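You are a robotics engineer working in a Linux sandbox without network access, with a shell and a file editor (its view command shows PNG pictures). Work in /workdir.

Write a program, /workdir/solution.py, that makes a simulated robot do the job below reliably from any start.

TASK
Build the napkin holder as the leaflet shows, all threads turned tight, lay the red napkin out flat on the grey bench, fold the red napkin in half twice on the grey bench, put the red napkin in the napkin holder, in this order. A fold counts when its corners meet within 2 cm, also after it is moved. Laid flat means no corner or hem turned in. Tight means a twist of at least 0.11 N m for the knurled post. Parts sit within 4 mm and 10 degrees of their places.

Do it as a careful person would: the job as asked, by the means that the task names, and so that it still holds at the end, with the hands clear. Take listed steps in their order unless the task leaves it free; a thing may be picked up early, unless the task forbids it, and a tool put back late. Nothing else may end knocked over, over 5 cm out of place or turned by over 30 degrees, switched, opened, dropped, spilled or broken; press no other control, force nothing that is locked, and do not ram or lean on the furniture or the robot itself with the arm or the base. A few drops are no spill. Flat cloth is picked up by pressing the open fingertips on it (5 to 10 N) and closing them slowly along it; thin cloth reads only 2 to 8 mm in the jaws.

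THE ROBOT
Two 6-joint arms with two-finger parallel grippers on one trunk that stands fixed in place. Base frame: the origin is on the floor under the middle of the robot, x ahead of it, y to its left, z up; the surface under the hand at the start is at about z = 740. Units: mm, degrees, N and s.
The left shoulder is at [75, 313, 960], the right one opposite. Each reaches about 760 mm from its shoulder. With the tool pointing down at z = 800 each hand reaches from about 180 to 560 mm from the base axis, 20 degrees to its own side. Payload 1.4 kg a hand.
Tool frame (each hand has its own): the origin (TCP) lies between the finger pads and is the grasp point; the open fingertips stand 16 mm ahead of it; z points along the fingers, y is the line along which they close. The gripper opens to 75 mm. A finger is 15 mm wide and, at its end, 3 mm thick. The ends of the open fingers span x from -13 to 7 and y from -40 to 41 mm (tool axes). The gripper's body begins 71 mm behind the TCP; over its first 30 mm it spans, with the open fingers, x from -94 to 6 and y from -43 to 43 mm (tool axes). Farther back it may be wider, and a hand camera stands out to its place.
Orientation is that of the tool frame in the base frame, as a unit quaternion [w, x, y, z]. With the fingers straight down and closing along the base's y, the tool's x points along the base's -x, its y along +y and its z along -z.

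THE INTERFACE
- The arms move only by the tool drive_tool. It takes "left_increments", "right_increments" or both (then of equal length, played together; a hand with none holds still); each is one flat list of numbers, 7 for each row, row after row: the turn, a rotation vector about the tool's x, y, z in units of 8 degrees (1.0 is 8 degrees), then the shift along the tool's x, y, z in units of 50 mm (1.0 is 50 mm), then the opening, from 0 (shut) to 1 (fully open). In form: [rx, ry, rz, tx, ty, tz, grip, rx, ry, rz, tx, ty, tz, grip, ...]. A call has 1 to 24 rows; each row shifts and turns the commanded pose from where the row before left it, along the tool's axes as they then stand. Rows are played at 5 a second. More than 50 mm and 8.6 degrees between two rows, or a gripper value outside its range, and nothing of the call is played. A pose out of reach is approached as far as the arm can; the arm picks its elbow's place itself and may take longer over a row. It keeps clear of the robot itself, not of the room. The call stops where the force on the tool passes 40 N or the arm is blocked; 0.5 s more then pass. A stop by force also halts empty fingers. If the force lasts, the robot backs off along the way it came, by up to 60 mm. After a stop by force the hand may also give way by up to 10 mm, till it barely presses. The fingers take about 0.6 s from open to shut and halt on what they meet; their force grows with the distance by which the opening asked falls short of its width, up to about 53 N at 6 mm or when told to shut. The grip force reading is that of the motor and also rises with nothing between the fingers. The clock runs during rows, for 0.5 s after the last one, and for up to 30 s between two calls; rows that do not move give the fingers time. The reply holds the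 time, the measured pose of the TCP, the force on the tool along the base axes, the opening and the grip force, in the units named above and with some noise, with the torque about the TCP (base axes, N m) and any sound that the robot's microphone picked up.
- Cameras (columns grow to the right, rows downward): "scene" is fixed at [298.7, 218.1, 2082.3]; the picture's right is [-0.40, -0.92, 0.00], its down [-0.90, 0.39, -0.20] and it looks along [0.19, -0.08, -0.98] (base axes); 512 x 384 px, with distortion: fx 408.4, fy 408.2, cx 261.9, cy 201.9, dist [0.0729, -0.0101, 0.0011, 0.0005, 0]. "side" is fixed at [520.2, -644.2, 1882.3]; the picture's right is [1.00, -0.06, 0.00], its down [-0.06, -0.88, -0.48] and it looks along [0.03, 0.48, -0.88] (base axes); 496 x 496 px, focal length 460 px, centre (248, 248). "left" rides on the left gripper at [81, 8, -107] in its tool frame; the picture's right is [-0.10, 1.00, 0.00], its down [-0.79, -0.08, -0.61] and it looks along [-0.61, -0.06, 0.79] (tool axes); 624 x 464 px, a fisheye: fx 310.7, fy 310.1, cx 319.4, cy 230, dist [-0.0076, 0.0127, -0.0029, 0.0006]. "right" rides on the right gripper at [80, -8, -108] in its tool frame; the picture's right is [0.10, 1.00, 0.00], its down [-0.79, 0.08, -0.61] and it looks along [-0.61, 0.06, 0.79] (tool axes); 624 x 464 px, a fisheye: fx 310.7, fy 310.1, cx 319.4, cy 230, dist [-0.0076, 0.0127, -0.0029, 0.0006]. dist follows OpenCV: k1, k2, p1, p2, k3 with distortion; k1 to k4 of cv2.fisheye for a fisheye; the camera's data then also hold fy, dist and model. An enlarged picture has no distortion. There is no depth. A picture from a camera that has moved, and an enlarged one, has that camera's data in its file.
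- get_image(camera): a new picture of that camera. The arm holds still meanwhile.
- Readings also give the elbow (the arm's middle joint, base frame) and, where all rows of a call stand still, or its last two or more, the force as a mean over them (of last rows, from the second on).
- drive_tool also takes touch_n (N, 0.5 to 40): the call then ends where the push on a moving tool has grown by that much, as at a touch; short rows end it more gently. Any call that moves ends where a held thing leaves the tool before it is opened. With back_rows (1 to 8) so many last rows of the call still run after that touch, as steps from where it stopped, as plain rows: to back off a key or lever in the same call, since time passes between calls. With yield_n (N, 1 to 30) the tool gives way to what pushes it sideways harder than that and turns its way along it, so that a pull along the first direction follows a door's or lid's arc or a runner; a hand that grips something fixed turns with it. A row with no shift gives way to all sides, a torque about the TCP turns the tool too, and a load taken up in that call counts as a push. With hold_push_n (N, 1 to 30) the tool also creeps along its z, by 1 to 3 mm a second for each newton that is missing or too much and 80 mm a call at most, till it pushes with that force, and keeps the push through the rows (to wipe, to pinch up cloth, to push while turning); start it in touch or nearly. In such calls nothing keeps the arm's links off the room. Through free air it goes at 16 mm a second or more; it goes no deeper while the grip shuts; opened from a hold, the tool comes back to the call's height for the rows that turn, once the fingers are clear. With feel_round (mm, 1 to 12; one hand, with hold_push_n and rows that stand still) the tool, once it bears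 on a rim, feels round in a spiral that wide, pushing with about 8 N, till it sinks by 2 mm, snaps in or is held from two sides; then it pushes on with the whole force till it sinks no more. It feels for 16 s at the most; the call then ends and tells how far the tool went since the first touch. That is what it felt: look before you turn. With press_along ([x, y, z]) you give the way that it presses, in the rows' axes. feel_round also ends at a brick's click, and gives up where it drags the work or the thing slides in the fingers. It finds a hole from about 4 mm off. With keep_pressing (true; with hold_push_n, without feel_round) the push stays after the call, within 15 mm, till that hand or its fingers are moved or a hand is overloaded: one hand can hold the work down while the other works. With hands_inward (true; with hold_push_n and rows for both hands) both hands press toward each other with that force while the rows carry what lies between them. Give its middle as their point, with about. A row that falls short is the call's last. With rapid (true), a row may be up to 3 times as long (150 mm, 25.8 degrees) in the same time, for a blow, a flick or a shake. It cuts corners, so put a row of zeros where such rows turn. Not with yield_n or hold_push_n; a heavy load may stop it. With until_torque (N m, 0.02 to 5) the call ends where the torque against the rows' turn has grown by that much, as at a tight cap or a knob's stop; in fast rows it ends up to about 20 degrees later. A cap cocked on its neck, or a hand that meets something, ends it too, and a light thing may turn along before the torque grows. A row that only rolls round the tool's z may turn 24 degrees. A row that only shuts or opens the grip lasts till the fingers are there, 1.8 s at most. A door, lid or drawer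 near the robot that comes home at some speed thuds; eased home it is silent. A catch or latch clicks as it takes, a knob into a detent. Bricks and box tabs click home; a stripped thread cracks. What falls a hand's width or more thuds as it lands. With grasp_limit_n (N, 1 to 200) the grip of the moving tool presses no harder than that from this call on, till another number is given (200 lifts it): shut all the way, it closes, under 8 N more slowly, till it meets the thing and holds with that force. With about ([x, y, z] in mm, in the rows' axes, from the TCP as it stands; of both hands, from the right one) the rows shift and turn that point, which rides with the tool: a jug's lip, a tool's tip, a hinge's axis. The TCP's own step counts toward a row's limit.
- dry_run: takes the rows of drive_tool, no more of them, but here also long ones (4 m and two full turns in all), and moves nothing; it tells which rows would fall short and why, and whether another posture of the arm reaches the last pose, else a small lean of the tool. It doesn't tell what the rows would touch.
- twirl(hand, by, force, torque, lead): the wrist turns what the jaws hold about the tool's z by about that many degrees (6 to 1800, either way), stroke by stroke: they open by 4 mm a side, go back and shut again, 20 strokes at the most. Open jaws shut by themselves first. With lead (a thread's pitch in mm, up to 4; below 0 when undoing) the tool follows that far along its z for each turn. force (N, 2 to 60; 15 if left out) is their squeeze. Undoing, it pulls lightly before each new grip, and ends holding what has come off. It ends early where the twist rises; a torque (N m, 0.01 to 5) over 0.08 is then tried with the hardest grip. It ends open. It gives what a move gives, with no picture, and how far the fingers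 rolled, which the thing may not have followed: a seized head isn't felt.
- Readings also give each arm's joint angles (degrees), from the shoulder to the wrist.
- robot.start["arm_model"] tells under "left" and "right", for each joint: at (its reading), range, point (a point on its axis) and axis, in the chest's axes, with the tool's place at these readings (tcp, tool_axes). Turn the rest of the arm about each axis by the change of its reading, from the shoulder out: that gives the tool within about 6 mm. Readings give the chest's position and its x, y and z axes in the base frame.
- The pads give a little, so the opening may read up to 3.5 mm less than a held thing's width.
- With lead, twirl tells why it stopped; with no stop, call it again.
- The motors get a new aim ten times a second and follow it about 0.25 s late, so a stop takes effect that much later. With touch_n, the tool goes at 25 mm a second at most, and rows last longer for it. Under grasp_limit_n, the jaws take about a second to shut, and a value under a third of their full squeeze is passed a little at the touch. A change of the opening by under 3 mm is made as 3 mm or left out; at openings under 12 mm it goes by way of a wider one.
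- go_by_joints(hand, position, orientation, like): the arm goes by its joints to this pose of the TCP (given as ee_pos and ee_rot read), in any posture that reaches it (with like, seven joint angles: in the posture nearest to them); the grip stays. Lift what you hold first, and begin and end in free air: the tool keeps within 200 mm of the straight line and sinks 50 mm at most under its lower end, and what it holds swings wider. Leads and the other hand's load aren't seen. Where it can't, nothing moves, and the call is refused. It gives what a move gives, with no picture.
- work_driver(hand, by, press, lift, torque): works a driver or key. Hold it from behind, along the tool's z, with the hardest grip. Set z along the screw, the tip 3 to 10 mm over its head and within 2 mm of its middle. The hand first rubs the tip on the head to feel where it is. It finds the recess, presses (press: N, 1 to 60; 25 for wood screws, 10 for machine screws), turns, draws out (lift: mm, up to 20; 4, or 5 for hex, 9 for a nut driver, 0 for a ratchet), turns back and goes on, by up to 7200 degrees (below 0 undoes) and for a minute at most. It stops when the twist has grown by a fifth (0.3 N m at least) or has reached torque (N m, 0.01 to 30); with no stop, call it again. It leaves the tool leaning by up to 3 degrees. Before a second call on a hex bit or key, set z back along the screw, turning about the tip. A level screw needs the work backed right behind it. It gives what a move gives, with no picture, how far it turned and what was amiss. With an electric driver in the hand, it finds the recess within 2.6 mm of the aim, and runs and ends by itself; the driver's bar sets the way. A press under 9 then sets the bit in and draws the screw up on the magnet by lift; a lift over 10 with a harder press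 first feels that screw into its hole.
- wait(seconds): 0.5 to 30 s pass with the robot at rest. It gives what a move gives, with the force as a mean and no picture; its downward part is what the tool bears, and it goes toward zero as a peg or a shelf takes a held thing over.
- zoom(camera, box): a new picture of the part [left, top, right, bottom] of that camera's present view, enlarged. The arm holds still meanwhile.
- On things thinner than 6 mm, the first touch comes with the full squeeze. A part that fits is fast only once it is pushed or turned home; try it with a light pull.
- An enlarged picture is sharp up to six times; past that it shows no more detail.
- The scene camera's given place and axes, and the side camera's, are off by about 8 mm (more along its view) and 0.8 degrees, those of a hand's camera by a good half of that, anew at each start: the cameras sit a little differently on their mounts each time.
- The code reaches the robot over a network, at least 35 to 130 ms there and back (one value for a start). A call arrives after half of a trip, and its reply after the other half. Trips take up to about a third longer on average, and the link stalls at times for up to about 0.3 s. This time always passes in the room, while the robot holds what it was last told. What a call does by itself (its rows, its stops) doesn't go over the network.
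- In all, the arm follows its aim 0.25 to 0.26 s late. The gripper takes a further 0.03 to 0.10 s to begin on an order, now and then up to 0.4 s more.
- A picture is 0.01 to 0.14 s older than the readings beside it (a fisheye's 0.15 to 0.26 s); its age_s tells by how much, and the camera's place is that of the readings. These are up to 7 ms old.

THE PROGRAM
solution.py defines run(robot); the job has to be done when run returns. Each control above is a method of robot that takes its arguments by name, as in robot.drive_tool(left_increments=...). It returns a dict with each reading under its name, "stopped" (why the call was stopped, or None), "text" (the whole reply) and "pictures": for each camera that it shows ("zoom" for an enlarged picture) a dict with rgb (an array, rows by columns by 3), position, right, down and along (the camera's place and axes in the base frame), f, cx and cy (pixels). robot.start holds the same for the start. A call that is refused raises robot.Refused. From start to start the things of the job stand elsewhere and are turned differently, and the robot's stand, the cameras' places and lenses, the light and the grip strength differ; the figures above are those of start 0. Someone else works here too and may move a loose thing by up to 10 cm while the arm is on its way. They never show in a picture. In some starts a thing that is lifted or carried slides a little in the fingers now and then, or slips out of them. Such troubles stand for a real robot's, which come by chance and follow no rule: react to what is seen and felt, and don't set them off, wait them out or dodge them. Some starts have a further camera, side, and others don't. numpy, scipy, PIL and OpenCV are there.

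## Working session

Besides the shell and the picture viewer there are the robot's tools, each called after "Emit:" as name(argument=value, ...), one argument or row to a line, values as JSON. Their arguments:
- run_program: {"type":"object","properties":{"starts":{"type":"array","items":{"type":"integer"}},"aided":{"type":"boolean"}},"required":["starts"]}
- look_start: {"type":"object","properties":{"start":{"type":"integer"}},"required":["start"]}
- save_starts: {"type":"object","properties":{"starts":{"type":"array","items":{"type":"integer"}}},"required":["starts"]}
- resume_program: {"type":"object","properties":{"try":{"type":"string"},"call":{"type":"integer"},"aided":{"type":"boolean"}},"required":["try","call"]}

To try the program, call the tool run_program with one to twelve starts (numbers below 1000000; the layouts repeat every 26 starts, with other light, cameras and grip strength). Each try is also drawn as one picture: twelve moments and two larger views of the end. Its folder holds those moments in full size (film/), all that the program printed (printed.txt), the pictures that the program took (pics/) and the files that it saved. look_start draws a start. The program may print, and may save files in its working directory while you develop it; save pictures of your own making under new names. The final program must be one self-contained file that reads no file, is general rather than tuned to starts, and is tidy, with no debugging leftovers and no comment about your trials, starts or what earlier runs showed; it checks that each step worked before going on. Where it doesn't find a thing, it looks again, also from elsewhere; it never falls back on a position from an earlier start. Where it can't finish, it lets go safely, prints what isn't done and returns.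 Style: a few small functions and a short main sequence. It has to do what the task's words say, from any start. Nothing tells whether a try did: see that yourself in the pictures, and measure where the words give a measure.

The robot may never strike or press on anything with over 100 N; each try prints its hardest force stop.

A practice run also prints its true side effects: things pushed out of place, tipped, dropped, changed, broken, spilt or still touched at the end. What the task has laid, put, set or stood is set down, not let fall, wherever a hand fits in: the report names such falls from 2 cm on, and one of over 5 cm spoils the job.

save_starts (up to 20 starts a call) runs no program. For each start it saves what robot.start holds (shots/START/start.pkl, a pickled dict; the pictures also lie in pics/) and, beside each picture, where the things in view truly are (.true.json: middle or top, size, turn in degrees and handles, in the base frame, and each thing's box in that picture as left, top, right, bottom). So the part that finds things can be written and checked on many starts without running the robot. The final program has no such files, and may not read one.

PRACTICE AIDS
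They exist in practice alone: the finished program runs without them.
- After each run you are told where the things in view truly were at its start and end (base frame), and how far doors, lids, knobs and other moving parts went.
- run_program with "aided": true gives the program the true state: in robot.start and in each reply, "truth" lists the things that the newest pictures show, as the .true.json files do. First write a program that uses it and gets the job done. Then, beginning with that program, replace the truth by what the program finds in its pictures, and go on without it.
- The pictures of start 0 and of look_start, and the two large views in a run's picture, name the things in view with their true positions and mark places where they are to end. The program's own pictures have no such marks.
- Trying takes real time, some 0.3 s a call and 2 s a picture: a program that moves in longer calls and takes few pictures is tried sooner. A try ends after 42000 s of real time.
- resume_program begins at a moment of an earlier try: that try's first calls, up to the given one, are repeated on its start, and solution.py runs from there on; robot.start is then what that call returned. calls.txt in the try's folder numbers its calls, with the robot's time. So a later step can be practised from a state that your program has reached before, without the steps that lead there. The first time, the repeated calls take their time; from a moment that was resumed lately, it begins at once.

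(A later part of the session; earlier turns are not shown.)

```bash
cd /workdir && sed -i "s/robot._r.__init__(room); return room/robot._r.__init__(room); room.rig.loose = 0; return room/" tests/fakefeed.py && (timeout 300 ./py dev/labsmoke.py 54 tests/hooks.py tests/full0.py tests/smoke.py > /tmp/smoke.txt 2>&1); tail -n 3 /tmp/smoke.txt | cut -c1-600; grep -c BUG /tmp/000_start54/log.txt; python3 build.py tests/hooks.py tests/full0.py tests/asm3.py; cd dev; ../py - <<'E'
from fake import *
room=setup('170_start88',built('170_start88'),widths=(5.5,))
room.rig.loose=1; room.heap=[]
class U: value=room.holder
lib.sight_holder=lambda *a,**k:(U,None)
lib.Hand.picture=lambda s:None
for p in room.parts: p.misses=np.zeros(len(p.kind.grips))
t=time.time(); secure_rails(room); print('ok',time.time()-t, room.rig.robot.n)
E
```

```text
1:99 FLAT0 2:99 F 3:(5,8) b1,0,-0 w 4:(6,10) b3,14,1 T 5:(5,11) b4,13,1 F 6:<14> e11 drag [the holder is not where it w] 7:<14> e11 drag [the holder is not where it w] 8:<14> e11 drag [the holder is not where it w] 9:<14> e11 R 10:<17> e14 drag [the holder is not where it w] 11:<17> e14 drag [the holder is not where it w] 12:<17> e14 R20 13:<17> e14 drag [the holder is not where it w] 14:<17> e14 drag [the holder is not where it w] 15:<17> e14 R20 16:<17> e14 drag [the holder is not where it w] 17:<17> e14 drag [the holder is not where it w] 18:<17> e14 R20 19:<17> e14 drag [the holder is not 

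0
   press 8 [ -4.91  -8.68 -18.7   -1.75   1.06   0.21] [0 0 0] 
   press 8 [  6.57 -10.71 -15.88  -1.98  -1.5    0.21] [0 0 0] 
ok 0.3345024585723877 19
```

Emit:
run_program(
  starts=[76,102,56,65,66,95,86,123,124,105,101,90],
  aided=true,
)

```text
start 76: the program ran to its end; ended at 1170 s after 871 calls; force stops 0; side effects: none; picture: runs/171_start76/film.png
truly, at the start (base frame, mm): napkin holder middle [486.0, -257.0, 752.0], turned -97.0 degrees; name plate middle [358.0, 464.0, 769.0], turned -79.0 degrees; wire rail middle [531.0, 533.0, 778.0], turned -79.0 degrees; knurled post middle [359.0, 379.0, 757.0], turned -148.0 degrees; wire rail middle [544.0, 464.0, 778.0], turned -79.0 degrees; knurled post middle [506.0, 401.0, 755.0], turned 0.0 degrees; red napkin middle [453.0, 189.0, 762.0], its own corners [[496.0, 220.0, 740.0], [535.0, 120.0, 741.0], [419.0, 118.0, 746.0], [359.0, 324.0, 741.0]], 22% lying open; grey bench top [648.0, 80.0, 740.0], turned -90.0 degrees; napkin holder top [486.0, -257.0, 752.0], turned -97.0 degrees; rail board middle [483.0, 488.0, 755.0], turned -79.0 degrees
truly, at the end (base frame, mm): napkin holder middle [385.0, -355.0, 752.0], turned -92.0 degrees; name plate middle [358.0, 435.0, 769.0], turned -74.0 degrees; wire rail middle [524.0, 521.0, 778.0], turned -74.0 degrees; knurled post middle [512.0, -420.0, 780.0], turned -108.0 degrees; wire rail middle [541.0, 464.0, 778.0], turned -82.0 degrees; knurled post middle [517.0, -300.0, 780.0], turned 151.0 degrees; red napkin middle [447.0, 181.0, 758.0], its own corners [[496.0, 220.0, 740.0], [535.0, 120.0, 741.0], [423.0, 112.0, 742.0], [360.0, 324.0, 741.0]], 30% lying open; grey bench top [648.0, 80.0, 740.0], turned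 -90.0 degrees; napkin holder top [385.0, -355.0, 752.0], turned -92.0 degrees; rail board middle [481.0, 471.0, 755.0], turned -74.0 degrees
drag [a post slipped out of the le] [a rail does not come up as i] [a rail is not where it was] [a rail is nowhere to be seen] [a rail is nowhere to be seen] [a rail is nowhere to be seen] [a rail is nowhere to be seen] [a rail is nowhere to be seen] [a rail is nowhere to be seen] [a rail is nowhere to be seen] [a rail is nowhere to be seen] [a rail is nowhere to be seen] [a rail is nowhere to be seen] END | 26min

start 102: the program ran to its end; ended at 1136 s after 786 calls; force stops 0; side effects: none; picture: runs/171_start102/film.png
truly, at the start (base frame, mm): napkin holder middle [486.0, -257.0, 752.0], turned -97.0 degrees; name plate middle [358.0, 464.0, 769.0], turned -79.0 degrees; wire rail middle [531.0, 533.0, 778.0], turned -79.0 degrees; knurled post middle [359.0, 379.0, 757.0], turned -148.0 degrees; wire rail middle [544.0, 464.0, 778.0], turned -79.0 degrees; knurled post middle [506.0, 401.0, 755.0], turned 0.0 degrees; red napkin middle [453.0, 189.0, 762.0], its own corners [[496.0, 220.0, 740.0], [535.0, 120.0, 741.0], [419.0, 118.0, 746.0], [359.0, 324.0, 741.0]], 22% lying open; grey bench top [648.0, 80.0, 740.0], turned -90.0 degrees; napkin holder top [486.0, -257.0, 752.0], turned -97.0 degrees; rail board middle [483.0, 488.0, 755.0], turned -79.0 degrees
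truly, at the end (base frame, mm): napkin holder middle [382.0, -351.0, 752.0], turned -92.0 degrees; name plate middle [358.0, 464.0, 769.0], turned -79.0 degrees; wire rail middle [531.0, 533.0, 778.0], turned -79.0 degrees; knurled post middle [324.0, 23.0, 751.0], turned -171.0 degrees; wire rail middle [544.0, 464.0, 778.0], turned -79.0 degrees; knurled post middle [514.0, -296.0, 780.0], turned 49.0 degrees; red napkin middle [457.0, 185.0, 757.0], its own corners [[508.0, 219.0, 740.0], [534.0, 114.0, 741.0], [413.0, 93.0, 741.0], [356.0, 325.0, 741.0]], 24% lying open; grey bench top [648.0, 80.0, 740.0], turned -90.0 degrees; napkin holder top [382.0, -351.0, 752.0], turned -92.0 degrees; rail board middle [483.0, 488.0, 755.0], turned -79.0 degrees
drag [the holder cannot be brought] drag [the right hand does not see ] [the right hand does not see ] [the right hand does not see ] [the right hand does not see ] [the right hand does not see ] [the right hand does not see ] [the right hand does not see ] [the right hand does not see ] [the right hand does not see ] [the right hand does not see ] [the right hand does not see ] [the right hand does not see ] [the right hand does not see ] [the right hand does not see ] [the right hand does not see ] [the right hand does not see ] [the right hand does not see ] [the right hand does not see ] [the right hand does not see ] [the right hand does not see ] END | 26min

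start 56: the program ran to its end; ended at 784 s after 574 calls; force stops 0; side effects: none; picture: runs/171_start56/film.png
truly, at the start (base frame, mm): napkin holder middle [493.0, -431.0, 752.0], turned -65.0 degrees; name plate middle [315.0, 323.0, 769.0], turned -82.0 degrees; wire rail middle [492.0, 382.0, 778.0], turned -82.0 degrees; knurled post middle [305.0, 249.0, 757.0], turned -168.0 degrees; wire rail middle [501.0, 313.0, 778.0], turned -82.0 degrees; knurled post middle [445.0, 208.0, 751.0], turned -136.0 degrees; red napkin middle [421.0, -10.0, 756.0], its own corners [[456.0, 13.0, 741.0], [494.0, -91.0, 741.0], [396.0, -113.0, 741.0], [346.0, 128.0, 741.0]], 27% lying open; grey bench top [598.0, -70.0, 740.0], turned -90.0 degrees; napkin holder top [493.0, -431.0, 752.0], turned -65.0 degrees; rail board middle [442.0, 340.0, 755.0], turned -82.0 degrees
truly, at the end (base frame, mm): napkin holder middle [386.0, -422.0, 752.0], turned -37.0 degrees; name plate middle [306.0, -525.0, 772.0], turned -38.0 degrees; wire rail middle [282.0, -343.0, 782.0], turned 143.0 degrees; knurled post middle [512.0, -355.0, 780.0], turned -129.0 degrees; wire rail middle [489.0, -501.0, 782.0], turned 142.0 degrees; knurled post middle [417.0, -282.0, 780.0], turned 80.0 degrees; red napkin middle [421.0, -10.0, 756.0], its own corners [[456.0, 13.0, 741.0], [494.0, -91.0, 741.0], [396.0, -113.0, 741.0], [346.0, 128.0, 741.0]], 27% lying open; grey bench top [598.0, -70.0, 740.0], turned -90.0 degrees; napkin holder top [386.0, -422.0, 752.0], turned -37.0 degrees; rail board middle [441.0, 338.0, 755.0], turned -82.0 degrees
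drag BUILT18 Z772,782,780,782,780 END | 18min

start 65: the program ran to its end; ended at 857 s after 581 calls; force stops 0; side effects: none; picture: runs/171_start65/film.png
truly, at the start (base frame, mm): napkin holder middle [520.0, -267.0, 752.0], turned 100.0 degrees; name plate middle [360.0, 339.0, 769.0], turned -75.0 degrees; wire rail middle [527.0, 421.0, 778.0], turned -75.0 degrees; knurled post middle [559.0, 469.0, 758.0], turned 120.0 degrees; wire rail middle [545.0, 354.0, 778.0], turned -75.0 degrees; knurled post middle [415.0, 379.0, 760.0], turned 112.0 degrees; red napkin middle [511.0, 86.0, 758.0], its own corners [[548.0, 121.0, 741.0], [614.0, 32.0, 744.0], [482.0, 15.0, 741.0], [401.0, 209.0, 741.0]], 28% lying open; grey bench top [648.0, 30.0, 740.0], turned -90.0 degrees; napkin holder top [520.0, -267.0, 752.0], turned 100.0 degrees; rail board middle [483.0, 373.0, 755.0], turned -75.0 degrees
truly, at the end (base frame, mm): napkin holder middle [463.0, -360.0, 752.0], turned 102.0 degrees; name plate middle [591.0, -333.0, 772.0], turned -78.0 degrees; wire rail middle [489.0, -487.0, 782.0], turned -78.0 degrees; knurled post middle [348.0, -445.0, 780.0], turned -90.0 degrees; wire rail middle [437.0, -233.0, 781.0], turned -78.0 degrees; knurled post middle [324.0, -327.0, 780.0], turned -119.0 degrees; red napkin middle [511.0, 85.0, 757.0], its own corners [[548.0, 121.0, 741.0], [614.0, 32.0, 744.0], [482.0, 15.0, 741.0], [401.0, 209.0, 741.0]], 29% lying open; grey bench top [648.0, 30.0, 740.0], turned -90.0 degrees; napkin holder top [463.0, -360.0, 752.0], turned 102.0 degrees; rail board middle [476.0, 371.0, 755.0], turned -74.0 degrees
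drag [the fingers of the two hands] BUILT18 Z772,782,780,781,780 END | 18min

start 66: the program ran to its end; ended at 803 s after 601 calls; force stops 0; side effects: none; picture: runs/171_start66/film.png
truly, at the start (base frame, mm): napkin holder middle [437.0, -298.0, 752.0], turned -122.0 degrees; name plate middle [284.0, 411.0, 769.0], turned -92.0 degrees; wire rail middle [468.0, 439.0, 778.0], turned -92.0 degrees; knurled post middle [289.0, 495.0, 757.0], turned 114.0 degrees; wire rail middle [466.0, 369.0, 778.0], turned -92.0 degrees; knurled post middle [457.0, 323.0, 757.0], turned -28.0 degrees; red napkin middle [434.0, 101.0, 759.0], its own corners [[484.0, 131.0, 740.0], [519.0, 39.0, 755.0], [391.0, 11.0, 741.0], [346.0, 251.0, 741.0]], 30% lying open; grey bench top [598.0, 30.0, 740.0], turned -90.0 degrees; napkin holder top [437.0, -298.0, 752.0], turned -122.0 degrees; rail board middle [412.0, 406.0, 755.0], turned -92.0 degrees
truly, at the end (base frame, mm): napkin holder middle [368.0, -298.0, 752.0], turned -120.0 degrees; name plate middle [254.0, -233.0, 772.0], turned -120.0 degrees; wire rail middle [432.0, -185.0, 782.0], turned -120.0 degrees; knurled post middle [451.0, -414.0, 780.0], turned 13.0 degrees; wire rail middle [303.0, -410.0, 782.0], turned -120.0 degrees; knurled post middle [510.0, -310.0, 780.0], turned 15.0 degrees; red napkin middle [434.0, 101.0, 758.0], its own corners [[484.0, 131.0, 740.0], [519.0, 39.0, 754.0], [391.0, 11.0, 741.0], [346.0, 252.0, 741.0]], 30% lying open; grey bench top [598.0, 30.0, 740.0], turned -90.0 degrees; napkin holder top [368.0, -298.0, 752.0], turned -120.0 degrees; rail board middle [408.0, 405.0, 755.0], turned -93.0 degrees
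drag BUILT17 Z772,782,780,782,780 END | 17min

start 95: the program ran to its end; ended at 915 s after 655 calls; force stops 0; side effects: none; picture: runs/171_start95/film.png
truly, at the start (base frame, mm): napkin holder middle [461.0, -195.0, 752.0], turned 15.0 degrees; name plate middle [250.0, 475.0, 769.0], turned -92.0 degrees; wire rail middle [434.0, 505.0, 778.0], turned -92.0 degrees; knurled post middle [270.0, 379.0, 754.0], turned 39.0 degrees; wire rail middle [432.0, 435.0, 778.0], turned -92.0 degrees; knurled post middle [377.0, 469.0, 760.0], turned -175.0 degrees; red napkin middle [386.0, 178.0, 758.0], its own corners [[421.0, 222.0, 740.0], [493.0, 129.0, 742.0], [401.0, 69.0, 741.0], [250.0, 282.0, 741.0]], 29% lying open; grey bench top [598.0, 80.0, 740.0], turned -90.0 degrees; napkin holder top [461.0, -195.0, 752.0], turned 15.0 degrees; rail board middle [378.0, 471.0, 755.0], turned -92.0 degrees
truly, at the end (base frame, mm): napkin holder middle [425.0, -231.0, 752.0], turned 13.0 degrees; name plate middle [453.0, -358.0, 772.0], turned 13.0 degrees; wire rail middle [298.0, -259.0, 782.0], turned -167.0 degrees; knurled post middle [455.0, -91.0, 780.0], turned -163.0 degrees; wire rail middle [552.0, -203.0, 782.0], turned 13.0 degrees; knurled post middle [338.0, -117.0, 780.0], turned -51.0 degrees; red napkin middle [386.0, 178.0, 758.0], its own corners [[420.0, 222.0, 740.0], [493.0, 130.0, 742.0], [401.0, 69.0, 741.0], [250.0, 282.0, 741.0]], 29% lying open; grey bench top [598.0, 80.0, 740.0], turned -90.0 degrees; napkin holder top [425.0, -231.0, 752.0], turned 13.0 degrees; rail board middle [387.0, 460.0, 755.0], turned -81.0 degrees
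drag [the fingers of the two hands] [the right hand missed a post] [a rail does not come up as i] BUILT20 Z772,782,780,782,780 END | 20min

start 86: the program ran to its end; ended at 1494 s after 1288 calls; force stops 0; side effects: none; picture: runs/171_start86/film.png
truly, at the start (base frame, mm): napkin holder middle [523.0, -342.0, 752.0], turned 75.0 degrees; name plate middle [291.0, 477.0, 769.0], turned -104.0 degrees; wire rail middle [477.0, 466.0, 778.0], turned -104.0 degrees; knurled post middle [356.0, 544.0, 756.0], turned 10.0 degrees; wire rail middle [460.0, 398.0, 778.0], turned -104.0 degrees; knurled post middle [406.0, 316.0, 751.0], turned 87.0 degrees; red napkin middle [411.0, 100.0, 759.0], its own corners [[458.0, 125.0, 741.0], [488.0, 13.0, 741.0], [351.0, 32.0, 741.0], [333.0, 243.0, 741.0]], 23% lying open; grey bench top [598.0, 30.0, 740.0], turned -90.0 degrees; napkin holder top [523.0, -342.0, 752.0], turned 75.0 degrees; rail board middle [415.0, 446.0, 755.0], turned -104.0 degrees
truly, at the end (base frame, mm): napkin holder middle [467.0, -315.0, 752.0], turned 64.0 degrees; name plate middle [584.0, -371.0, 772.0], turned -116.0 degrees; wire rail middle [410.0, -431.0, 782.0], turned 64.0 degrees; knurled post middle [377.0, -204.0, 780.0], turned -60.0 degrees; wire rail middle [524.0, -198.0, 782.0], turned 64.0 degrees; knurled post middle [324.0, -311.0, 780.0], turned 102.0 degrees; red napkin middle [417.0, 91.0, 756.0], its own corners [[486.0, 115.0, 741.0], [484.0, -12.0, 742.0], [351.0, 14.0, 741.0], [327.0, 241.0, 741.0]], 26% lying open; grey bench top [598.0, 30.0, 740.0], turned -90.0 degrees; napkin holder top [467.0, -315.0, 752.0], turned 64.0 degrees; rail board middle [419.0, 447.0, 755.0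], turned -105.0 degrees
drag [the left hand missed a post] [a post slipped out of the ri] [a rail does not come up as i] [a rail does not snap in] [a rail has shifted in the ri] [the right hand does not see ] [a name plate does not go int] [a name plate does not go int] BUILT32 Z772,782,780,782,780 drag TWIST-pop Z772,781,780,782,780 loose0 Z772,782,780,782,780 END | 33min

start 123: the program ran to its end; ended at 1286 s after 933 calls; force stops 0; side effects: none; picture: runs/171_start123/film.png
truly, at the start (base frame, mm): napkin holder middle [399.0, -265.0, 752.0], turned 2.0 degrees; name plate middle [217.0, 411.0, 769.0], turned -84.0 degrees; wire rail middle [395.0, 465.0, 778.0], turned -84.0 degrees; knurled post middle [298.0, 352.0, 760.0], turned -40.0 degrees; wire rail middle [403.0, 395.0, 778.0], turned -84.0 degrees; knurled post middle [180.0, 363.0, 751.0], turned 176.0 degrees; red napkin middle [383.0, 66.0, 758.0], its own corners [[417.0, 91.0, 741.0], [483.0, 8.0, 751.0], [388.0, -43.0, 741.0], [258.0, 171.0, 741.0]], 26% lying open; grey bench top [548.0, 30.0, 740.0], turned -90.0 degrees; napkin holder top [399.0, -265.0, 752.0], turned 2.0 degrees; rail board middle [344.0, 424.0, 755.0], turned -84.0 degrees
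truly, at the end (base frame, mm): napkin holder middle [372.0, -249.0, 752.0], turned 9.0 degrees; name plate middle [392.0, -378.0, 772.0], turned 9.0 degrees; wire rail middle [244.0, -269.0, 782.0], turned 9.0 degrees; knurled post middle [293.0, -130.0, 780.0], turned 32.0 degrees; wire rail middle [549.0, -226.0, 743.0], turned 8.0 degrees; knurled post middle [412.0, -112.0, 780.0], turned 14.0 degrees; red napkin middle [381.0, 74.0, 756.0], its own corners [[423.0, 104.0, 741.0], [493.0, 27.0, 750.0], [388.0, -43.0, 741.0], [257.0, 171.0, 741.0]], 27% lying open; grey bench top [548.0, 30.0, 740.0], turned -90.0 degrees; napkin holder top [372.0, -249.0, 752.0], turned 9.0 degrees; rail board middle [348.0, 426.0, 755.0], turned -84.0 degrees
[no hand can get at a post] [no hand can get at a post] [no hand can get at a post] [no hand can get at a post] [the fingers of the two hands] [the fingers of the two hands] [the right hand does not see ] [a rail does not come up as i] [no free way for the right ha] [the right hand cannot reach ] [a rail has shifted in the ri] BUILT26 Z772,782,780,782,780 drag [the right hand is blocked] drag TWIST-pop Z772,781,780,782,780 loose0 Z772,782,780,743,780 END | 28min

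start 124: the program ran to its end; ended at 1025 s after 750 calls; force stops 3, the hardest at 52 N; side effects: none; picture: runs/171_start124/film.png
truly, at the start (base frame, mm): napkin holder middle [451.0, -466.0, 752.0], turned -122.0 degrees; name plate middle [275.0, 363.0, 769.0], turned -108.0 degrees; wire rail middle [460.0, 340.0, 778.0], turned -108.0 degrees; knurled post middle [276.0, 273.0, 757.0], turned -168.0 degrees; wire rail middle [438.0, 273.0, 778.0], turned -108.0 degrees; knurled post middle [346.0, 338.0, 760.0], turned -74.0 degrees; red napkin middle [431.0, -68.0, 760.0], its own corners [[463.0, -26.0, 740.0], [546.0, -103.0, 748.0], [434.0, -144.0, 741.0], [282.0, 14.0, 741.0]], 29% lying open; grey bench top [598.0, -70.0, 740.0], turned -90.0 degrees; napkin holder top [451.0, -466.0, 752.0], turned -122.0 degrees; rail board middle [397.0, 324.0, 755.0], turned -108.0 degrees
truly, at the end (base frame, mm): napkin holder middle [353.0, -458.0, 752.0], turned -90.0 degrees; name plate middle [223.0, -458.0, 772.0], turned 90.0 degrees; wire rail middle [353.0, -328.0, 782.0], turned -90.0 degrees; knurled post middle [483.0, -398.0, 780.0], turned -29.0 degrees; wire rail middle [353.0, -588.0, 782.0], turned 90.0 degrees; knurled post middle [483.0, -518.0, 780.0], turned -40.0 degrees; red napkin middle [431.0, -68.0, 760.0], its own corners [[463.0, -26.0, 740.0], [546.0, -103.0, 748.0], [434.0, -144.0, 741.0], [282.0, 14.0, 741.0]], 29% lying open; grey bench top [598.0, -70.0, 740.0], turned -90.0 degrees; napkin holder top [353.0, -458.0, 752.0], turned -90.0 degrees; rail board middle [397.0, 321.0, 755.0], turned -104.0 degrees
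drag drag [a rail does not come up as i] [the right hand does not see ] BUILT20 Z772,782,780,782,780 drag TWIST Z772,782,780,782,780 loose0 Z772,782,780,782,780 END | 22min

start 105: the program ran to its end; ended at 1689 s after 1415 calls; force stops 1, the hardest at 96 N; side effects: none; picture: runs/171_start105/film.png
truly, at the start (base frame, mm): napkin holder middle [490.0, -264.0, 752.0], turned 151.0 degrees; name plate middle [290.0, 413.0, 769.0], turned -98.0 degrees; wire rail middle [476.0, 424.0, 778.0], turned -98.0 degrees; knurled post middle [364.0, 348.0, 760.0], turned -4.0 degrees; wire rail middle [467.0, 354.0, 778.0], turned -98.0 degrees; knurled post middle [311.0, 574.0, 751.0], turned -22.0 degrees; red napkin middle [478.0, 102.0, 761.0], its own corners [[535.0, 163.0, 741.0], [587.0, 61.0, 757.0], [469.0, 2.0, 741.0], [337.0, 195.0, 741.0]], 28% lying open; grey bench top [598.0, 30.0, 740.0], turned -90.0 degrees; napkin holder top [490.0, -264.0, 752.0], turned 151.0 degrees; rail board middle [417.0, 396.0, 755.0], turned -98.0 degrees
truly, at the end (base frame, mm): napkin holder middle [516.0, -346.0, 752.0], turned 131.0 degrees; name plate middle [288.0, 392.0, 769.0], turned -93.0 degrees; wire rail middle [620.0, -113.0, 743.0], turned -61.0 degrees; knurled post middle [457.0, -477.0, 780.0], turned -47.0 degrees; wire rail middle [430.0, -248.0, 782.0], turned 131.0 degrees; knurled post middle [379.0, -386.0, 780.0], turned -8.0 degrees; red napkin middle [437.0, 157.0, 749.0], its own corners [[451.0, 219.0, 741.0], [590.0, 246.0, 741.0], [515.0, -3.0, 742.0], [295.0, 179.0, 741.0]], 37% lying open; grey bench top [598.0, 30.0, 740.0], turned -90.0 degrees; napkin holder top [516.0, -346.0, 752.0], turned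 131.0 degrees; rail board middle [416.0, 384.0, 755.0], turned -92.0 degrees
drag [the left hand missed a post] [a rail does not snap in] [a rail does not snap in] [a rail does not snap in] [a rail does not snap in] [a rail has shifted in the ri] [the right hand missed a rail] [the right hand missed a rail] [the right hand missed a rail] [the right hand missed a rail] STOPPED END | 35min

start 101: the program ran to its end; ended at 824 s after 584 calls; force stops 0; side effects: none; picture: runs/171_start101/film.png
truly, at the start (base frame, mm): napkin holder middle [394.0, -268.0, 752.0], turned -168.0 degrees; name plate middle [244.0, 373.0, 769.0], turned -84.0 degrees; wire rail middle [423.0, 426.0, 778.0], turned -84.0 degrees; knurled post middle [326.0, 377.0, 760.0], turned -78.0 degrees; wire rail middle [430.0, 356.0, 778.0], turned -84.0 degrees; knurled post middle [230.0, 454.0, 757.0], turned 128.0 degrees; red napkin middle [323.0, 105.0, 760.0], its own corners [[373.0, 138.0, 741.0], [409.0, 62.0, 755.0], [295.0, 9.0, 741.0], [220.0, 231.0, 741.0]], 26% lying open; grey bench top [548.0, 30.0, 740.0], turned -90.0 degrees; napkin holder top [394.0, -268.0, 752.0], turned -168.0 degrees; rail board middle [372.0, 386.0, 755.0], turned -84.0 degrees
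truly, at the end (base frame, mm): napkin holder middle [342.0, -316.0, 752.0], turned -172.0 degrees; name plate middle [324.0, -187.0, 772.0], turned 8.0 degrees; wire rail middle [471.0, -298.0, 781.0], turned 8.0 degrees; knurled post middle [419.0, -436.0, 780.0], turned -92.0 degrees; wire rail middle [213.0, -334.0, 782.0], turned -172.0 degrees; knurled post middle [300.0, -453.0, 780.0], turned -11.0 degrees; red napkin middle [323.0, 105.0, 760.0], its own corners [[373.0, 138.0, 741.0], [409.0, 62.0, 755.0], [295.0, 9.0, 741.0], [220.0, 231.0, 741.0]], 26% lying open; grey bench top [548.0, 30.0, 740.0], turned -90.0 degrees; napkin holder top [342.0, -316.0, 752.0], turned -172.0 degrees; rail board middle [374.0, 385.0, 755.0], turned -81.0 degrees
drag BUILT17 Z772,782,780,782,780 drag TWIST-pop Z772,781,780,782,780 loose0 Z772,781,780,782,780 END | 18min

start 90: the program ran to its end; ended at 1028 s after 823 calls; force stops 0; side effects: none; picture: runs/171_start90/film.png
truly, at the start (base frame, mm): napkin holder middle [445.0, -282.0, 752.0], turned 172.0 degrees; name plate middle [314.0, 375.0, 769.0], turned -80.0 degrees; wire rail middle [488.0, 443.0, 778.0], turned -80.0 degrees; knurled post middle [474.0, 325.0, 757.0], turned -40.0 degrees; wire rail middle [501.0, 374.0, 778.0], turned -80.0 degrees; knurled post middle [360.0, 364.0, 760.0], turned -10.0 degrees; red napkin middle [422.0, 35.0, 756.0], its own corners [[463.0, 67.0, 741.0], [518.0, -34.0, 741.0], [389.0, -40.0, 741.0], [320.0, 163.0, 741.0]], 34% lying open; grey bench top [598.0, -20.0, 740.0], turned -90.0 degrees; napkin holder top [445.0, -282.0, 752.0], turned 172.0 degrees; rail board middle [440.0, 399.0, 755.0], turned -80.0 degrees
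truly, at the end (base frame, mm): napkin holder middle [420.0, -301.0, 752.0], turned 174.0 degrees; name plate middle [433.0, -172.0, 772.0], turned -6.0 degrees; wire rail middle [549.0, -314.0, 782.0], turned 174.0 degrees; knurled post middle [466.0, -437.0, 780.0], turned -128.0 degrees; wire rail middle [291.0, -288.0, 782.0], turned -6.0 degrees; knurled post middle [347.0, -424.0, 780.0], turned -37.0 degrees; red napkin middle [461.0, -22.0, 755.0], its own corners [[512.0, 16.0, 740.0], [537.0, -99.0, 741.0], [391.0, -51.0, 741.0], [475.0, 103.0, 742.0]], 32% lying open; grey bench top [598.0, -20.0, 740.0], turned -90.0 degrees; napkin holder top [420.0, -301.0, 752.0], turned 174.0 degrees; rail board middle [437.0, 397.0, 755.0], turned -80.0 degrees
drag [a rail does not snap in] [a rail does not snap in] [a rail is not where it was] BUILT21 Z772,782,780,782,780 drag TWIST-pop Z772,782,780,781,780 loose0 Z772,782,780,782,780 END | 22min
```

```bash
cd /workdir && tail -n 32 runs/171_start123/log.txt | cut -c1-200; echo; grep -n "pop\|snap" runs/171_start123/calls.txt | tail -8 | cut -c1-300; cat dev/tr.py | head -20
```

```text
[checkpoint drag: call 874]
   t170 0.88
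   t171 1.00
STORY drag
   drag [-131.   81.   32.] [ 404.5 -259.3  740. ] 2.7742391386740195 [ 377.5 -253.7  740. ] 5.162802350752066
   t172 holder 0.99
   t173 holder 0.99
   askew 2 2.7 [ 6.5 -2.2 -0.6]
   [896 heard] pop
STORY TWIST-pop
   [898 heard] snap
   dragged True [ 387.2 -217.5  740. ] 19.93680547363163
   t174 holder 1.00
   sighted [ 380.7 -245.5  740. ] 9.004958477731979
STORY Z772,781,780,782,780
STORY loose0
   t175 holder 0.91
   press 8 [ 1.1  1.4 -2.   0.3 -0.  -0.1] [-3.   0.6  9.5] 
   press 14 [ 2.1  1.5 -3.3  0.4 -0.5 -0.2] [-2.2 -0.6 15.5] 
   press 20 [ 3.   1.3 -5.   0.5 -0.6 -0.1] [-1.5 -0.3 22.7] 
   press 26 [  8.5   2.1 -11.6   0.5  -1.5  -0.1] [-1.2  0.2 27.6] 
   press 32 [  3.4   9.9 -46.2   3.   -1.   -0.5] [ 5.4  2.2 18.7] 
   [916 heard] pop
   t176 holder 0.81
   [927 heard] pop
   [928 heard] snap
   press 8 [ 1.1 -0.  -0.5  0.4  0.  -0. ] [0.7 1.8 6.1] popsnap
STORY Z772,782,780,743,780
Done: the folded napkin lies in the finished holder.
STORY END
[no hand can get at a post] [no hand can get at a post] [no hand can get at a post] [no hand can get at a post] [the fingers of the two hands] [the fingers of the two hands] [the right hand does not s


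# tr.py RUN_start first last : fingertip, width, force per call
from util import *
import re,sys
np.set_printoptions(precision=1,suppress=True,linewidth=200)
run,a,b=sys.argv[1],int(sys.argv[2]),int(sys.argv[3])
C=calls(run); k=max(int(x) for x in re.findall(r'call (\d+)\]',open(f'/workdir/runs/{run}/log.txt').read()) if int(x)<=a)
room=ck(run,k); rig=room.rig
for i in range(a,b+1):
    nm,arg,r=C[i]
    if 'left_ee_pos' not in r or nm in('get_image','zoom'): continue
    s=f'{i} {nm[:5]} {[len(v)//7 for v in arg.values() if isinstance(v,list)][:1]}'
    for h in rig.hands:
        h.update(r); s+=f' | {carry(h.pose,FINGERTIPS)} w{h.width} g{h.squeeze:.0f} F{h.force.round()}'
    t=[t for t in r.get('truth',[]) if t['name']=='red napkin']
    print(s,'STOP' if r['stopped'] else '', r.get('heard') or '')
```

```bash
cd /workdir && grep -v "^\[checkpoint\|^STORY\|stroke" runs/171_start102/log.txt | cut -c1-170 | sed -n 1,70p
```

```text
   t0 0.99
   t1 0.95
   t2 holder 0.91
   t3 holder 0.96
   t4 holder 0.99
   t5 holder 0.89
   t6 holder 0.93
   t7 holder 0.93
   t8 board 0.85
   t9 board 0.79
   t10 board 0.72
   t11 board 0.75
   t12 board 0.69
   t13 board 0.94
   t14 board 0.82
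   t15 board 0.95
   t16 holder 0.47
   t17 holder 0.40
   t18 holder 0.97
   t19 board 0.75
surveyed: sim 104 real 107 call 60
   t20 post 0.96 a0
   t21 post 0.98 a0
Trying again: the holder cannot be brought to a better place.
   t22 0.98
   t23 0.95
   t24 post 0.94 a0
   drag [-126.9   81.    31.5] [ 481.6 -246.4  740. ] -96.61472380446864 [ 380.2 -352.4  740. ] -90.43651377900497
   t25 holder 0.96
   dragged True [ 378.  -352.5  740. ] -90.29026093545373
   t26 holder 0.94
   sighted [ 374.6 -344.5  740. ] -92.72324336366722
   pick left 7.799067000461666 746 29.6
   t27 post 0.10 a2
   t28 post 0.96 a0
       err [ 8.7  4.6 -0. ] tilt 96/96
   pick left 7.512207930922699 746 29.6
   t29 post 0.83 a0
   meeting 29.62157411120849 16
   t30 post 0.88 a0
   t31 post 0.18 a2
Trying again: the right hand does not see the post.
   t32 0.99
   t33 0.97
   t34 post 0.87 a0
   meeting 33.125411419864626 18
   t35 post 0.88 a0
   t36 post 0.23 a2
Trying again: the right hand does not see the post.
   t37 0.99
   t38 0.97
   t39 post 0.87 a0
   t40 post 0.93 a0
   pick left 9.456216580592159 754 29.6
   t41 post 0.29 a2
   t42 post 0.95 a0
       err [ 8.7  0.4 -1. ] tilt 81/83
   pick left 8.052723696181232 754 29.6
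   t43 post 0.95 a0
   meeting 36.45134582313231 4
   t44 post 0.99 a0
   t45 post 0.23 a2
Trying again: the right hand does not see the post.
   t46 0.98
   t47 0.97
   t48 post 0.99 a0
   meeting 40.46449480083618 6
   t49 post 0.94 a0
   t50 post 0.08 a2
Trying again: the right hand does not see the post.
```

```bash
cd /workdir/dev && ./t.sh 3 420 171_start102 31 36 45 50 55 60 && cat ../src/e_parts.py
```

```text
# ---------------------------------------------------------------- the parts

def grips_along(place, width, spins=(0,), leans=(0,), depth=4.0):
    """(Tool pose, width, depth) of grips across a rod or edge that runs along the place's y, `depth` ahead of the TCP."""
    return [(place @ turn(Y, spin) @ turn(X, lean) @ turn(Z, yaw) @ DOWN @ shift(z=-depth), width, depth)
            for spin in spins for lean in leans for yaw in (90, -90)]


class Kind:
    """A sort of part. Its frame has its foot at the origin and z up as it stands in the holder."""

    def __init__(self, name, solids, hulls, grips, last_grips, turns, rests, mouth):
        self.name, self.solids, self.hulls, self.rests, self.mouth = name, solids, hulls, rests, mouth
        self.look, self.points = solids[0].look, np.concatenate([s.points for s in solids])
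        self.middle = (self.points.min(0) + self.points.max(0)) / 2
        self.balls = np.array([[*carry(centre, p), max(radius, 3)] for centre, half, radius in hulls
                               for p in box(*(np.linspace(-h, h, int(h / 6) + 1 + (h > 3)) * (h > 3) for h in half))])
        grips = last_grips + [(grip, width, depth) for grip, width, depth in grips if ball_gap(
            place_balls(grip, hand_balls(width)), self.balls + np.outer(self.balls[:, 3] > width / 2 + 2, (0, 0, 0, 4))) > -1.5]
        self.grips, self.widths, self.depths = (np.array(column) for column in zip(*grips))
        self.last = len(last_grips)
        self.turns = np.array([turn(Z, a) for a in turns])


def post_kind():
    solids = [Solid(rod((0, 0, 0), (0, 0, 42), 7.8), "dark"), Solid(rod((0, 0, 42), (0, 0, 55.8), 12.3), "dark")]
    hulls = [(shift(z=24), (0, 0, 16), 8), (shift(z=49), (0, 0, 0), 13)]
    spins = range(0, 360, 15)
    grips = [g for z, depth in ((10, 9), (18, 9), (26, 9), (13, 13), (24, 13))
             for g in grips_along(shift(z=z) @ turn(X, 90), 15.6, range(0, 360, 10), (0, 15, -15, 30, -30, 45, -45), depth)]
    grips += grips_along(shift(z=48) @ turn(X, 90), 24.8, spins, (0, -20, 20, -40), 10)
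    last = [(shift(z=52) @ turn(Z, a) @ DOWN, 24.8, 0) for a in spins]
    rests = [shift(z=13) @ turn(Y, 85) @ shift(z=-28), shift(z=2), shift(z=58) @ turn(Y, 180)]
    return Kind("post", solids, hulls, grips, last, spins, rests, STUD_TOP - HOLDER_TOP)


def rail_wire():
    bend = np.radians(np.linspace(0, 90, 5))
    half = np.r_[[[0, SOCKET_Y, 0]], np.c_[0 * bend, SOCKET_Y - 14 + 14 * np.cos(bend), 42 + 14 * np.sin(bend)]]
    return np.r_[half, half[::-1] * [1, -1, 1]]


WIRE = rail_wire()


def rail_kind():
    solids = [Solid(rod(a, b, 2.9, 10), "dark") for a, b in zip(WIRE, WIRE[1:])]
    hulls = [(shift(z=56), (0, 76, 0), 3)] + [(shift(y=y, z=27), (0, 0, 24), 3) for y in (-SOCKET_Y, SOCKET_Y)]
    grips = [g for y in (-52, 52) for g in grips_along(shift(y=y, z=56), 6, (0, 20, -20, 40, -40), (0, 20, -20, 35, -35, 50, -50))]
    grips += [g for y in (-52, 52, -62, 62, -26, 26, 0) for g in grips_along(shift(y=y, z=56), 6, (90, -90, 70, -70, 110, -110), (0, 20, -20, 35, -35), 13)]
    last = grips_along(shift(z=56), 6, (0, 7, -7, 14, -14), (0, 15, -15, 30, -30, 42, -42))
    rests = [shift(z=3) @ turn(Y, 90) @ shift(z=-28)]
    return Kind("rail", solids, hulls, grips, last, (0, 180), rests, SOCKET_TOP - HOLDER_TOP)


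def plate_kind():
    solids = [Solid((box((-1, 1), (-34, 34), (1, 39))[:, None] + unit(box(*[(-1, 0, 1)] * 3))).reshape(-1, 3), "teal")]
    hulls = [(shift(z=20), (0, 33, 18), 2)]
    grips = [g for s in (1, -1) for g in grips_along(shift(y=25 * s, z=32), 4, (0,), np.array((0, 15, 30, 45, 60, 75)) * -s, 10)]
    grips += [g for y in (-24, 24) for g in grips_along(shift(y=y, z=20), 40, (90, -90), (0, 15, -15, 30, -30), 14)]
    last = [g for y in (0, 8, -8, 18, -18) for g in grips_along(shift(y=y, z=30), 4, (0,), (0, 15, -15, 30, -30, 45, -45), 6)]
    rests = [shift(z=2) @ turn(Y, 90) @ shift(z=-20)]
    return Kind("name plate", solids, hulls, grips, last, (0, 180), rests, SLOT_TOP - HOLDER_TOP)


POST, RAIL, PLATE = post_kind(), rail_kind(), plate_kind()


class Part:
    """One part: where it is, its seat in the holder's frame, and its stand, if it has one, in the board's."""

    def __init__(self, kind, seat, stand=None):
        self.kind, self.seat, self.stand, self.balls = kind, seat, stand, kind.balls
        self.pose, self.fast, self.on_board, self.misses = None, False, stand is not None, np.zeros(len(kind.grips))

    def blocks(self):
        return [Block(self.pose @ centre, half, radius) for centre, half, radius in self.kind.hulls]

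    def missed(self, number):
        """Note that a grip, and those at the same spot, did not work."""
        self.misses += norm(self.kind.grips[:, :3, 3] - at(self.kind.grips[number])) < 7

    @property
    def middle(self):
        return carry(self.pose, self.kind.middle)


def list_parts(room):
    """The parts in the leaflet's order; rails and plate stand in their places on the board."""
    posts = [Part(POST, shift(x, STUD_Y, HOLDER_TOP)) for x in (-STUD_X, STUD_X)]
    rails = [Part(RAIL, shift(s * SOCKET_X, 0, HOLDER_TOP), shift(35 * s, 59, BOARD_TOP)) for s in (1, -1)]
    plate = Part(PLATE, shift(0, SLOT_Y, HOLDER_TOP) @ turn(Z, 90), shift(0, -128, BOARD_TOP) @ turn(Z, 90))
    room.parts = posts + rails + [plate]
    place_board(room, room.board)


# ---------------------------------------------------------------- finding the parts and what else is on the bench

def shaded(plan, view, balls):
    """The cells of a plan that balls hide from the camera."""
    mask, camera = np.zeros(plan.seen.shape, np.uint8), at(view.pose)
    for ball in balls[balls[:, 2] < camera[2] - 30]:
        scale = (plan.points[0, 0, 2] - camera[2]) / (ball[2] - camera[2])
        row, column = plan.cells(camera + (ball[:3] - camera) * scale)
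        cv2.circle(mask, (int(column), int(row)), int((ball[3] * 1.15 + 3) * scale / plan.cell), 1, -1)
    return mask > 0


def bench_plan(room, view, z, cell):
    """A plan of the bench top, in which what the arms hide counts as unseen."""
    corners = carry(room.bench, box(*np.outer(BENCH_SIZE / 2, (-1, 1)), (0,)))
    shown = view.on_level(box((0, view.size[0] - 1), (0, view.size[1] - 1), (0,))[:, :2], z) if view.hand is None else corners
    plan = Plan(view, z, np.maximum(corners.min(0), shown.min(0)), np.minimum(corners.max(0), shown.max(0)), cell)
    arms = np.concatenate([arm_balls(hand, hand.pose) for hand in room.rig.hands if hand is not view.hand])
    plan.seen &= within(plan.points, room.bench, BENCH_SIZE / 2 - 4) & ~shaded(plan, view, arms)
    return plan


def disc(radius):
    return cv2.getStructuringElement(cv2.MORPH_ELLIPSE, (2 * int(radius) + 1,) * 2)


def heap_blocks(plan, mask, height):
    """Boxes round the large patches of a mask."""
    mask = cv2.morphologyEx(cv2.morphologyEx(np.uint8(mask), cv2.MORPH_CLOSE, disc(16 / plan.cell)), cv2.MORPH_OPEN, disc(20 / plan.cell))
    blocks = []
    for contour in cv2.findContours(mask, cv2.RETR_EXTERNAL, cv2.CHAIN_APPROX_SIMPLE)[0]:
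        if cv2.contourArea(contour) * plan.cell ** 2 > 6000:
            middle, size, angle = cv2.minAreaRect(np.float32(plan.place(contour[:, 0, ::-1])))
            blocks.append(Block(flat_pose(*middle, angle), (*(np.array(size) / 2 - 25), height - 30), 30))
    return blocks


def find_clutter(room):
    """Note the napkin's heap and whatever else stands on the bench as obstacles. After mishaps the fingers may brush the heap."""
    plan = bench_plan(room, room.rig.overview(), BENCH_Z, 5.0)
    room.grey = np.median(plan.logs[plan.seen], 0)
    red, yellow, light = bench_colours(plan, room.bench)
    rough = ndimage.maximum_filter(light, 3) - ndimage.minimum_filter(light, 3)
    free = ndimage.binary_erosion(plan.seen, iterations=4) & ~within(plan.points, room.holder, HOLDER_HALF + 15)
    free &= ~within(plan.points, room.board, BOARD_HALF + 15)
    napkin, teal = free & (red > 0.3) & (red > 1.8 * yellow), free & (red < -0.2)
    others = free & ((np.hypot(red, yellow) > 0.2) | (rough > 0.22)) & ~ndimage.binary_dilation(napkin | teal, iterations=5)
    room.heap = heap_blocks(plan, napkin, 34 if room.mishaps < 2 else 0)
    room.clutter = heap_blocks(plan, teal, 90) + heap_blocks(plan, others, 280)


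def template(kind, lying, ray, cell):
    """Weights that are positive on a part's outline as seen along a ray, and negative just round it."""
    span = int((np.ptp(kind.points, axis=0).max() / 2 + 30) / cell)
    mask = np.zeros((2 * span + 1,) * 2, np.uint8)
    for solid in kind.solids:
        points = carry(lying, solid.points)
        flat = points[:, :2] - np.outer(points[:, 2] - 10, ray[:2] / ray[2])
        cv2.fillConvexPoly(mask, cv2.convexHull(np.int32(16 * (flat[:, ::-1] / cell + span))), 1, shift=4)
    band = cv2.dilate(mask, disc(7 / cell)) - mask
    return np.float32(mask / mask.sum() - band / band.sum())


def likeness(room, plan, look):
    """For each cell of a plan, from 0 to 1, how much it looks like a teal or a dark grey thing."""
    logs = plan.logs - room.grey
    red, yellow, light = logs[..., 0] - logs[..., 1], logs[..., 1] - logs[..., 2], logs.mean(-1)
    if look == "teal":
        return np.clip(-red / 0.25, 0, 1)
    shade = np.clip(cv2.morphologyEx(light, cv2.MORPH_CLOSE, disc(20 / plan.cell)), -0.5, 0)
    dark = np.clip(2 * shade - 3 * light - 1.05, 0, 1) * np.clip(2.2 - 8 * np.hypot(red, yellow), 0, 1)
    return cv2.morphologyEx(np.float32(dark), cv2.MORPH_CLOSE, disc(3 / plan.cell))


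def spots(room, part, view):
    """The likeliest poses of a part that lies loose in a picture, and how well each fits."""
    kind, plan = part.kind, bench_plan(room, view, BENCH_Z + 12, 1.5)
    known = [place_balls(p.pose, p.balls) for p in room.parts if p is not part and p.pose is not None and p.kind.look == kind.look]
    known.append(place_balls(room.holder, np.c_[SLOT_MARK, np.full(len(SLOT_MARK), 10)]))
    known += [place_balls(view.tool, hand_balls(view.width))] if view.hand else []
    score = np.float32(np.where(shaded(plan, view, np.concatenate(known)), 0.3, likeness(room, plan, kind.look)) * plan.seen)
    ways = [(turn(Z, yaw) @ rest, 0.7 if i else 1) for i, rest in enumerate(kind.rests) for yaw in range(0, 1 if i else 360, 6)]
    ray = unit(plan.points[plan.seen].mean(0) - at(view.pose))
    best, which = np.zeros(score.shape), np.zeros(score.shape, int)
    for i, (lying, weight) in enumerate(ways):
        fits = weight * cv2.filter2D(score, -1, template(kind, lying, ray, plan.cell), borderType=cv2.BORDER_CONSTANT)
        best, which = np.maximum(best, fits), np.where(fits > best, i, which)
    found = []
    for cell in sorted(map(tuple, np.argwhere((best == ndimage.maximum_filter(best, 21)) & (best > 0.3))), key=lambda cell: -best[cell])[:3]:
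        guess = flat_pose(*plan.place(cell), 0) @ ways[which[cell]][0]
        rise = carry(bedded(room, kind, guess), kind.middle)[2] - carry(guess, kind.middle)[2]
        found.append((best[cell], bedded(room, kind, moved(guess, rise * ray / ray[2]))))
    return found


def bedded(room, kind, where):
    """The pose near a given one in which a loose part rests on the bench and the boards."""
    skin = np.concatenate([np.linspace(*np.split(s.points, 2), 12) for s in kind.solids]).reshape(-1, 3)
    middle, axis = carry(where, kind.middle), np.cross(where[:3, 2], Z)
    best = (np.inf, None)
    for angle in range(-24, 25) if norm(axis) > 0.5 else [0]:
        tilted = pose(middle) @ turn(axis, angle) @ pose(-middle) @ where
        points = carry(tilted, skin)
        floor = BENCH_Z + BOARD_TOP * within(points, room.board, BOARD_HALF) + HOLDER_TOP * within(points, room.holder, HOLDER_HALF)
        lift = (floor - points[:, 2]).max()
        if lift < best[0]:
            best = (lift, moved(tilted, lift * Z))
    return best[1]


def screens(room, view, camera, but):
    """What may hide a part from a camera: the hands, the boards' fittings and the other parts."""
    out = [([room.holder], HOLDER[1:]), ([room.board], BOARD[1:])] + own_hand(view, camera)
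    out += [([hand.pose], gripper(hand.width)) for hand in room.rig.hands if view.hand and hand is not view.hand]
    out += [([p.pose], p.kind.solids) for p in room.parts if p is not but and p.pose is not None]
    far = norm(but.middle - at(view.pose)) + 20
    return [(chain, [s for s in solids if norm(carry(resolve(chain), s.points) - at(view.pose)).min() < far]) for chain, solids in out]


def outskirts(part, margin):
    return carry(part.pose, part.kind.points + margin * np.sign(part.kind.points - part.kind.middle))


def enlarge(room, view, part, margin):
    return room.rig.zoom(view, outskirts(part, margin), 104 if view.hand else 86)


def match(room, part, near, mm, degrees, axes=np.eye(4)):
    """How well a picture shows a part near its pose, which is doubtful by so much along and about the axes; and the pose that fits best."""
    middle, chance = pose(part.middle, axes), np.random.default_rng(0)
    camera = [near.tool, near.hand.mount] if near.hand else [near.pose]
    hiding, reach = screens(room, near, camera, part), 2 * np.max(mm) * near.focal[0] / norm(part.middle - at(near.pose))
    whole = len(Sight(near, camera, [part.pose], part.kind.solids).contour(4.0)[0])
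    best = (0.0, part.pose)
    for attempt in range(8):
        guess = Unknown(middle, mm, degrees)
        guess.step = chance.normal(0, 0.6 * (attempt > 1), 6)
        sight = Sight(near, camera, [guess, inv(middle) @ part.pose], part.kind.solids, hiding)
        share = fit([sight], [guess], np.geomspace(np.clip(reach / (3 if attempt else 1), 6, 90), 2, 10))
        share *= min(1, sight.expected / max(40, 0.2 * whole))
        if share > best[0]:
            best = (share, resolve(sight.body))
        if best[0] > 0.8 or (attempt > 1 and best[0] < 0.3):
            break
    trace(sight, f"{part.kind.name} {best[0]:.2f} a{attempt}")
    return best


def measure(room, part, view, mm, degrees, axes=np.eye(4), least=0.62):
    """Correct a part's pose from a picture; tells whether it was seen."""
    share, found = match(room, part, enlarge(room, view, part, 2 * np.max(mm) + 3), mm, degrees, axes)
    if share > least:
        part.pose = found
        print("      ", truth_of(room, part))
    return share > least


def sight_board(room, view):
    """How well a hand's camera shows the parts board about where it lay, and the pose that fits best."""
    camera, board = [view.tool, view.hand.mount], Unknown(room.board, (9, 9, 4), (1.5, 1.5, 2.5))
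    sight = Sight(view, camera, [board], BOARD, own_hand(view, camera) + [([board, p.stand], p.kind.solids) for p in room.parts if p.on_board])
    share = fit([sight], [board], WIDE_SEARCH)
    trace(sight, f"board {share:.2f}")
    return share, board.value


def right_way_up(view, plate):
    """Of the two poses that fit a name plate's outline, the one with the pale lettering in its upper half."""
    lettering = box((0,), np.linspace(-24, 24, 25), np.linspace(23, 30, 6))
    return min((plate, plate @ shift(z=40) @ turn(X, 180)), key=lambda t: sample(tone(view, "teal"), view.project(carry(t, lettering))[None]).mean())


def spot(room, part, view, whole):
    """Look for a loose part in a picture, which is all or a piece of the whole; tells whether it was seen."""
    last, best = part.pose, (1.1, None)
    for likely, part.pose in spots(room, part, view):
        near = enlarge(room, whole, part, 13)
        share, found = match(room, part, near, (*[2 + min(room.mishaps, 3)] * 2, 2), (5, 5, 6))
        found = found if share > 0.62 else part.pose
        found = right_way_up(near, found) if part.kind is PLATE else found
        best = max(best, (likely + share, bedded(room, part.kind, found)), key=lambda option: option[0])
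        if best[0] > 1.3:
            break
    part.pose = last if best[1] is None else best[1]
    return best[1] is not None


def search(room, part):
    """Find a loose part: first round where it was, then all over the bench, last with the hands' cameras."""
    rig, last = room.rig, room.board if part.pose is None else part.pose
    park(room, *rig.hands)
    places = [room.board @ part.stand, room.holder @ part.seat] if part.stand is not None else []
    for place in places:
        part.pose, part.on_board = place, place is places[0]
        if measure(room, part, rig.overview(), (4, 4, 1), (2, 2, 3), least=0.3 if part.kind is PLATE else 0.62):
            part.pose = place
            return
    part.pose = None
    for by_hand, centre in itertools.product((False, True), [at(last), *carry(room.bench, box((-200, 160), (380, 0, -380), (0,)))]):
        if by_hand:
            view = whole = look_at(room, rig.left if centre[1] > 0 else rig.right, centre * [1, 1, 0] + BENCH_Z * Z, 330)
        else:
            whole = rig.overview()
            view = rig.zoom(whole, centre * [1, 1, 0] + box((-250, 250), (-250, 250), (BENCH_Z,)))
        if spot(room, part, view, whole):
            return
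    part.pose = last
    raise Mishap(f"a {part.kind.name} is nowhere to be seen")


def place_holder(room, seen):
    room.holder = flat_pose(*at(seen)[:2], heading(seen[:3, 0]))
    for part in room.parts:
        if part.fast:
            part.pose = room.holder @ part.seat


def place_board(room, board):
    room.board = board
    for part in room.parts:
        if part.on_board:
            part.pose = board @ part.stand


def relocate_boards(room):
    holder, board = find_boards(room)
    if np.any(np.array(apart(holder, room.holder)) > (8, 2)):
        place_holder(room, holder)
    if np.any(np.array(apart(board, room.board)) > (8, 2.5)):
        place_board(room, board)


def relocate(room):
    """Look anew at the whole bench, where things may have been moved."""
    relocate_boards(room)
    park(room, *room.rig.hands)
    find_clutter(room)
```

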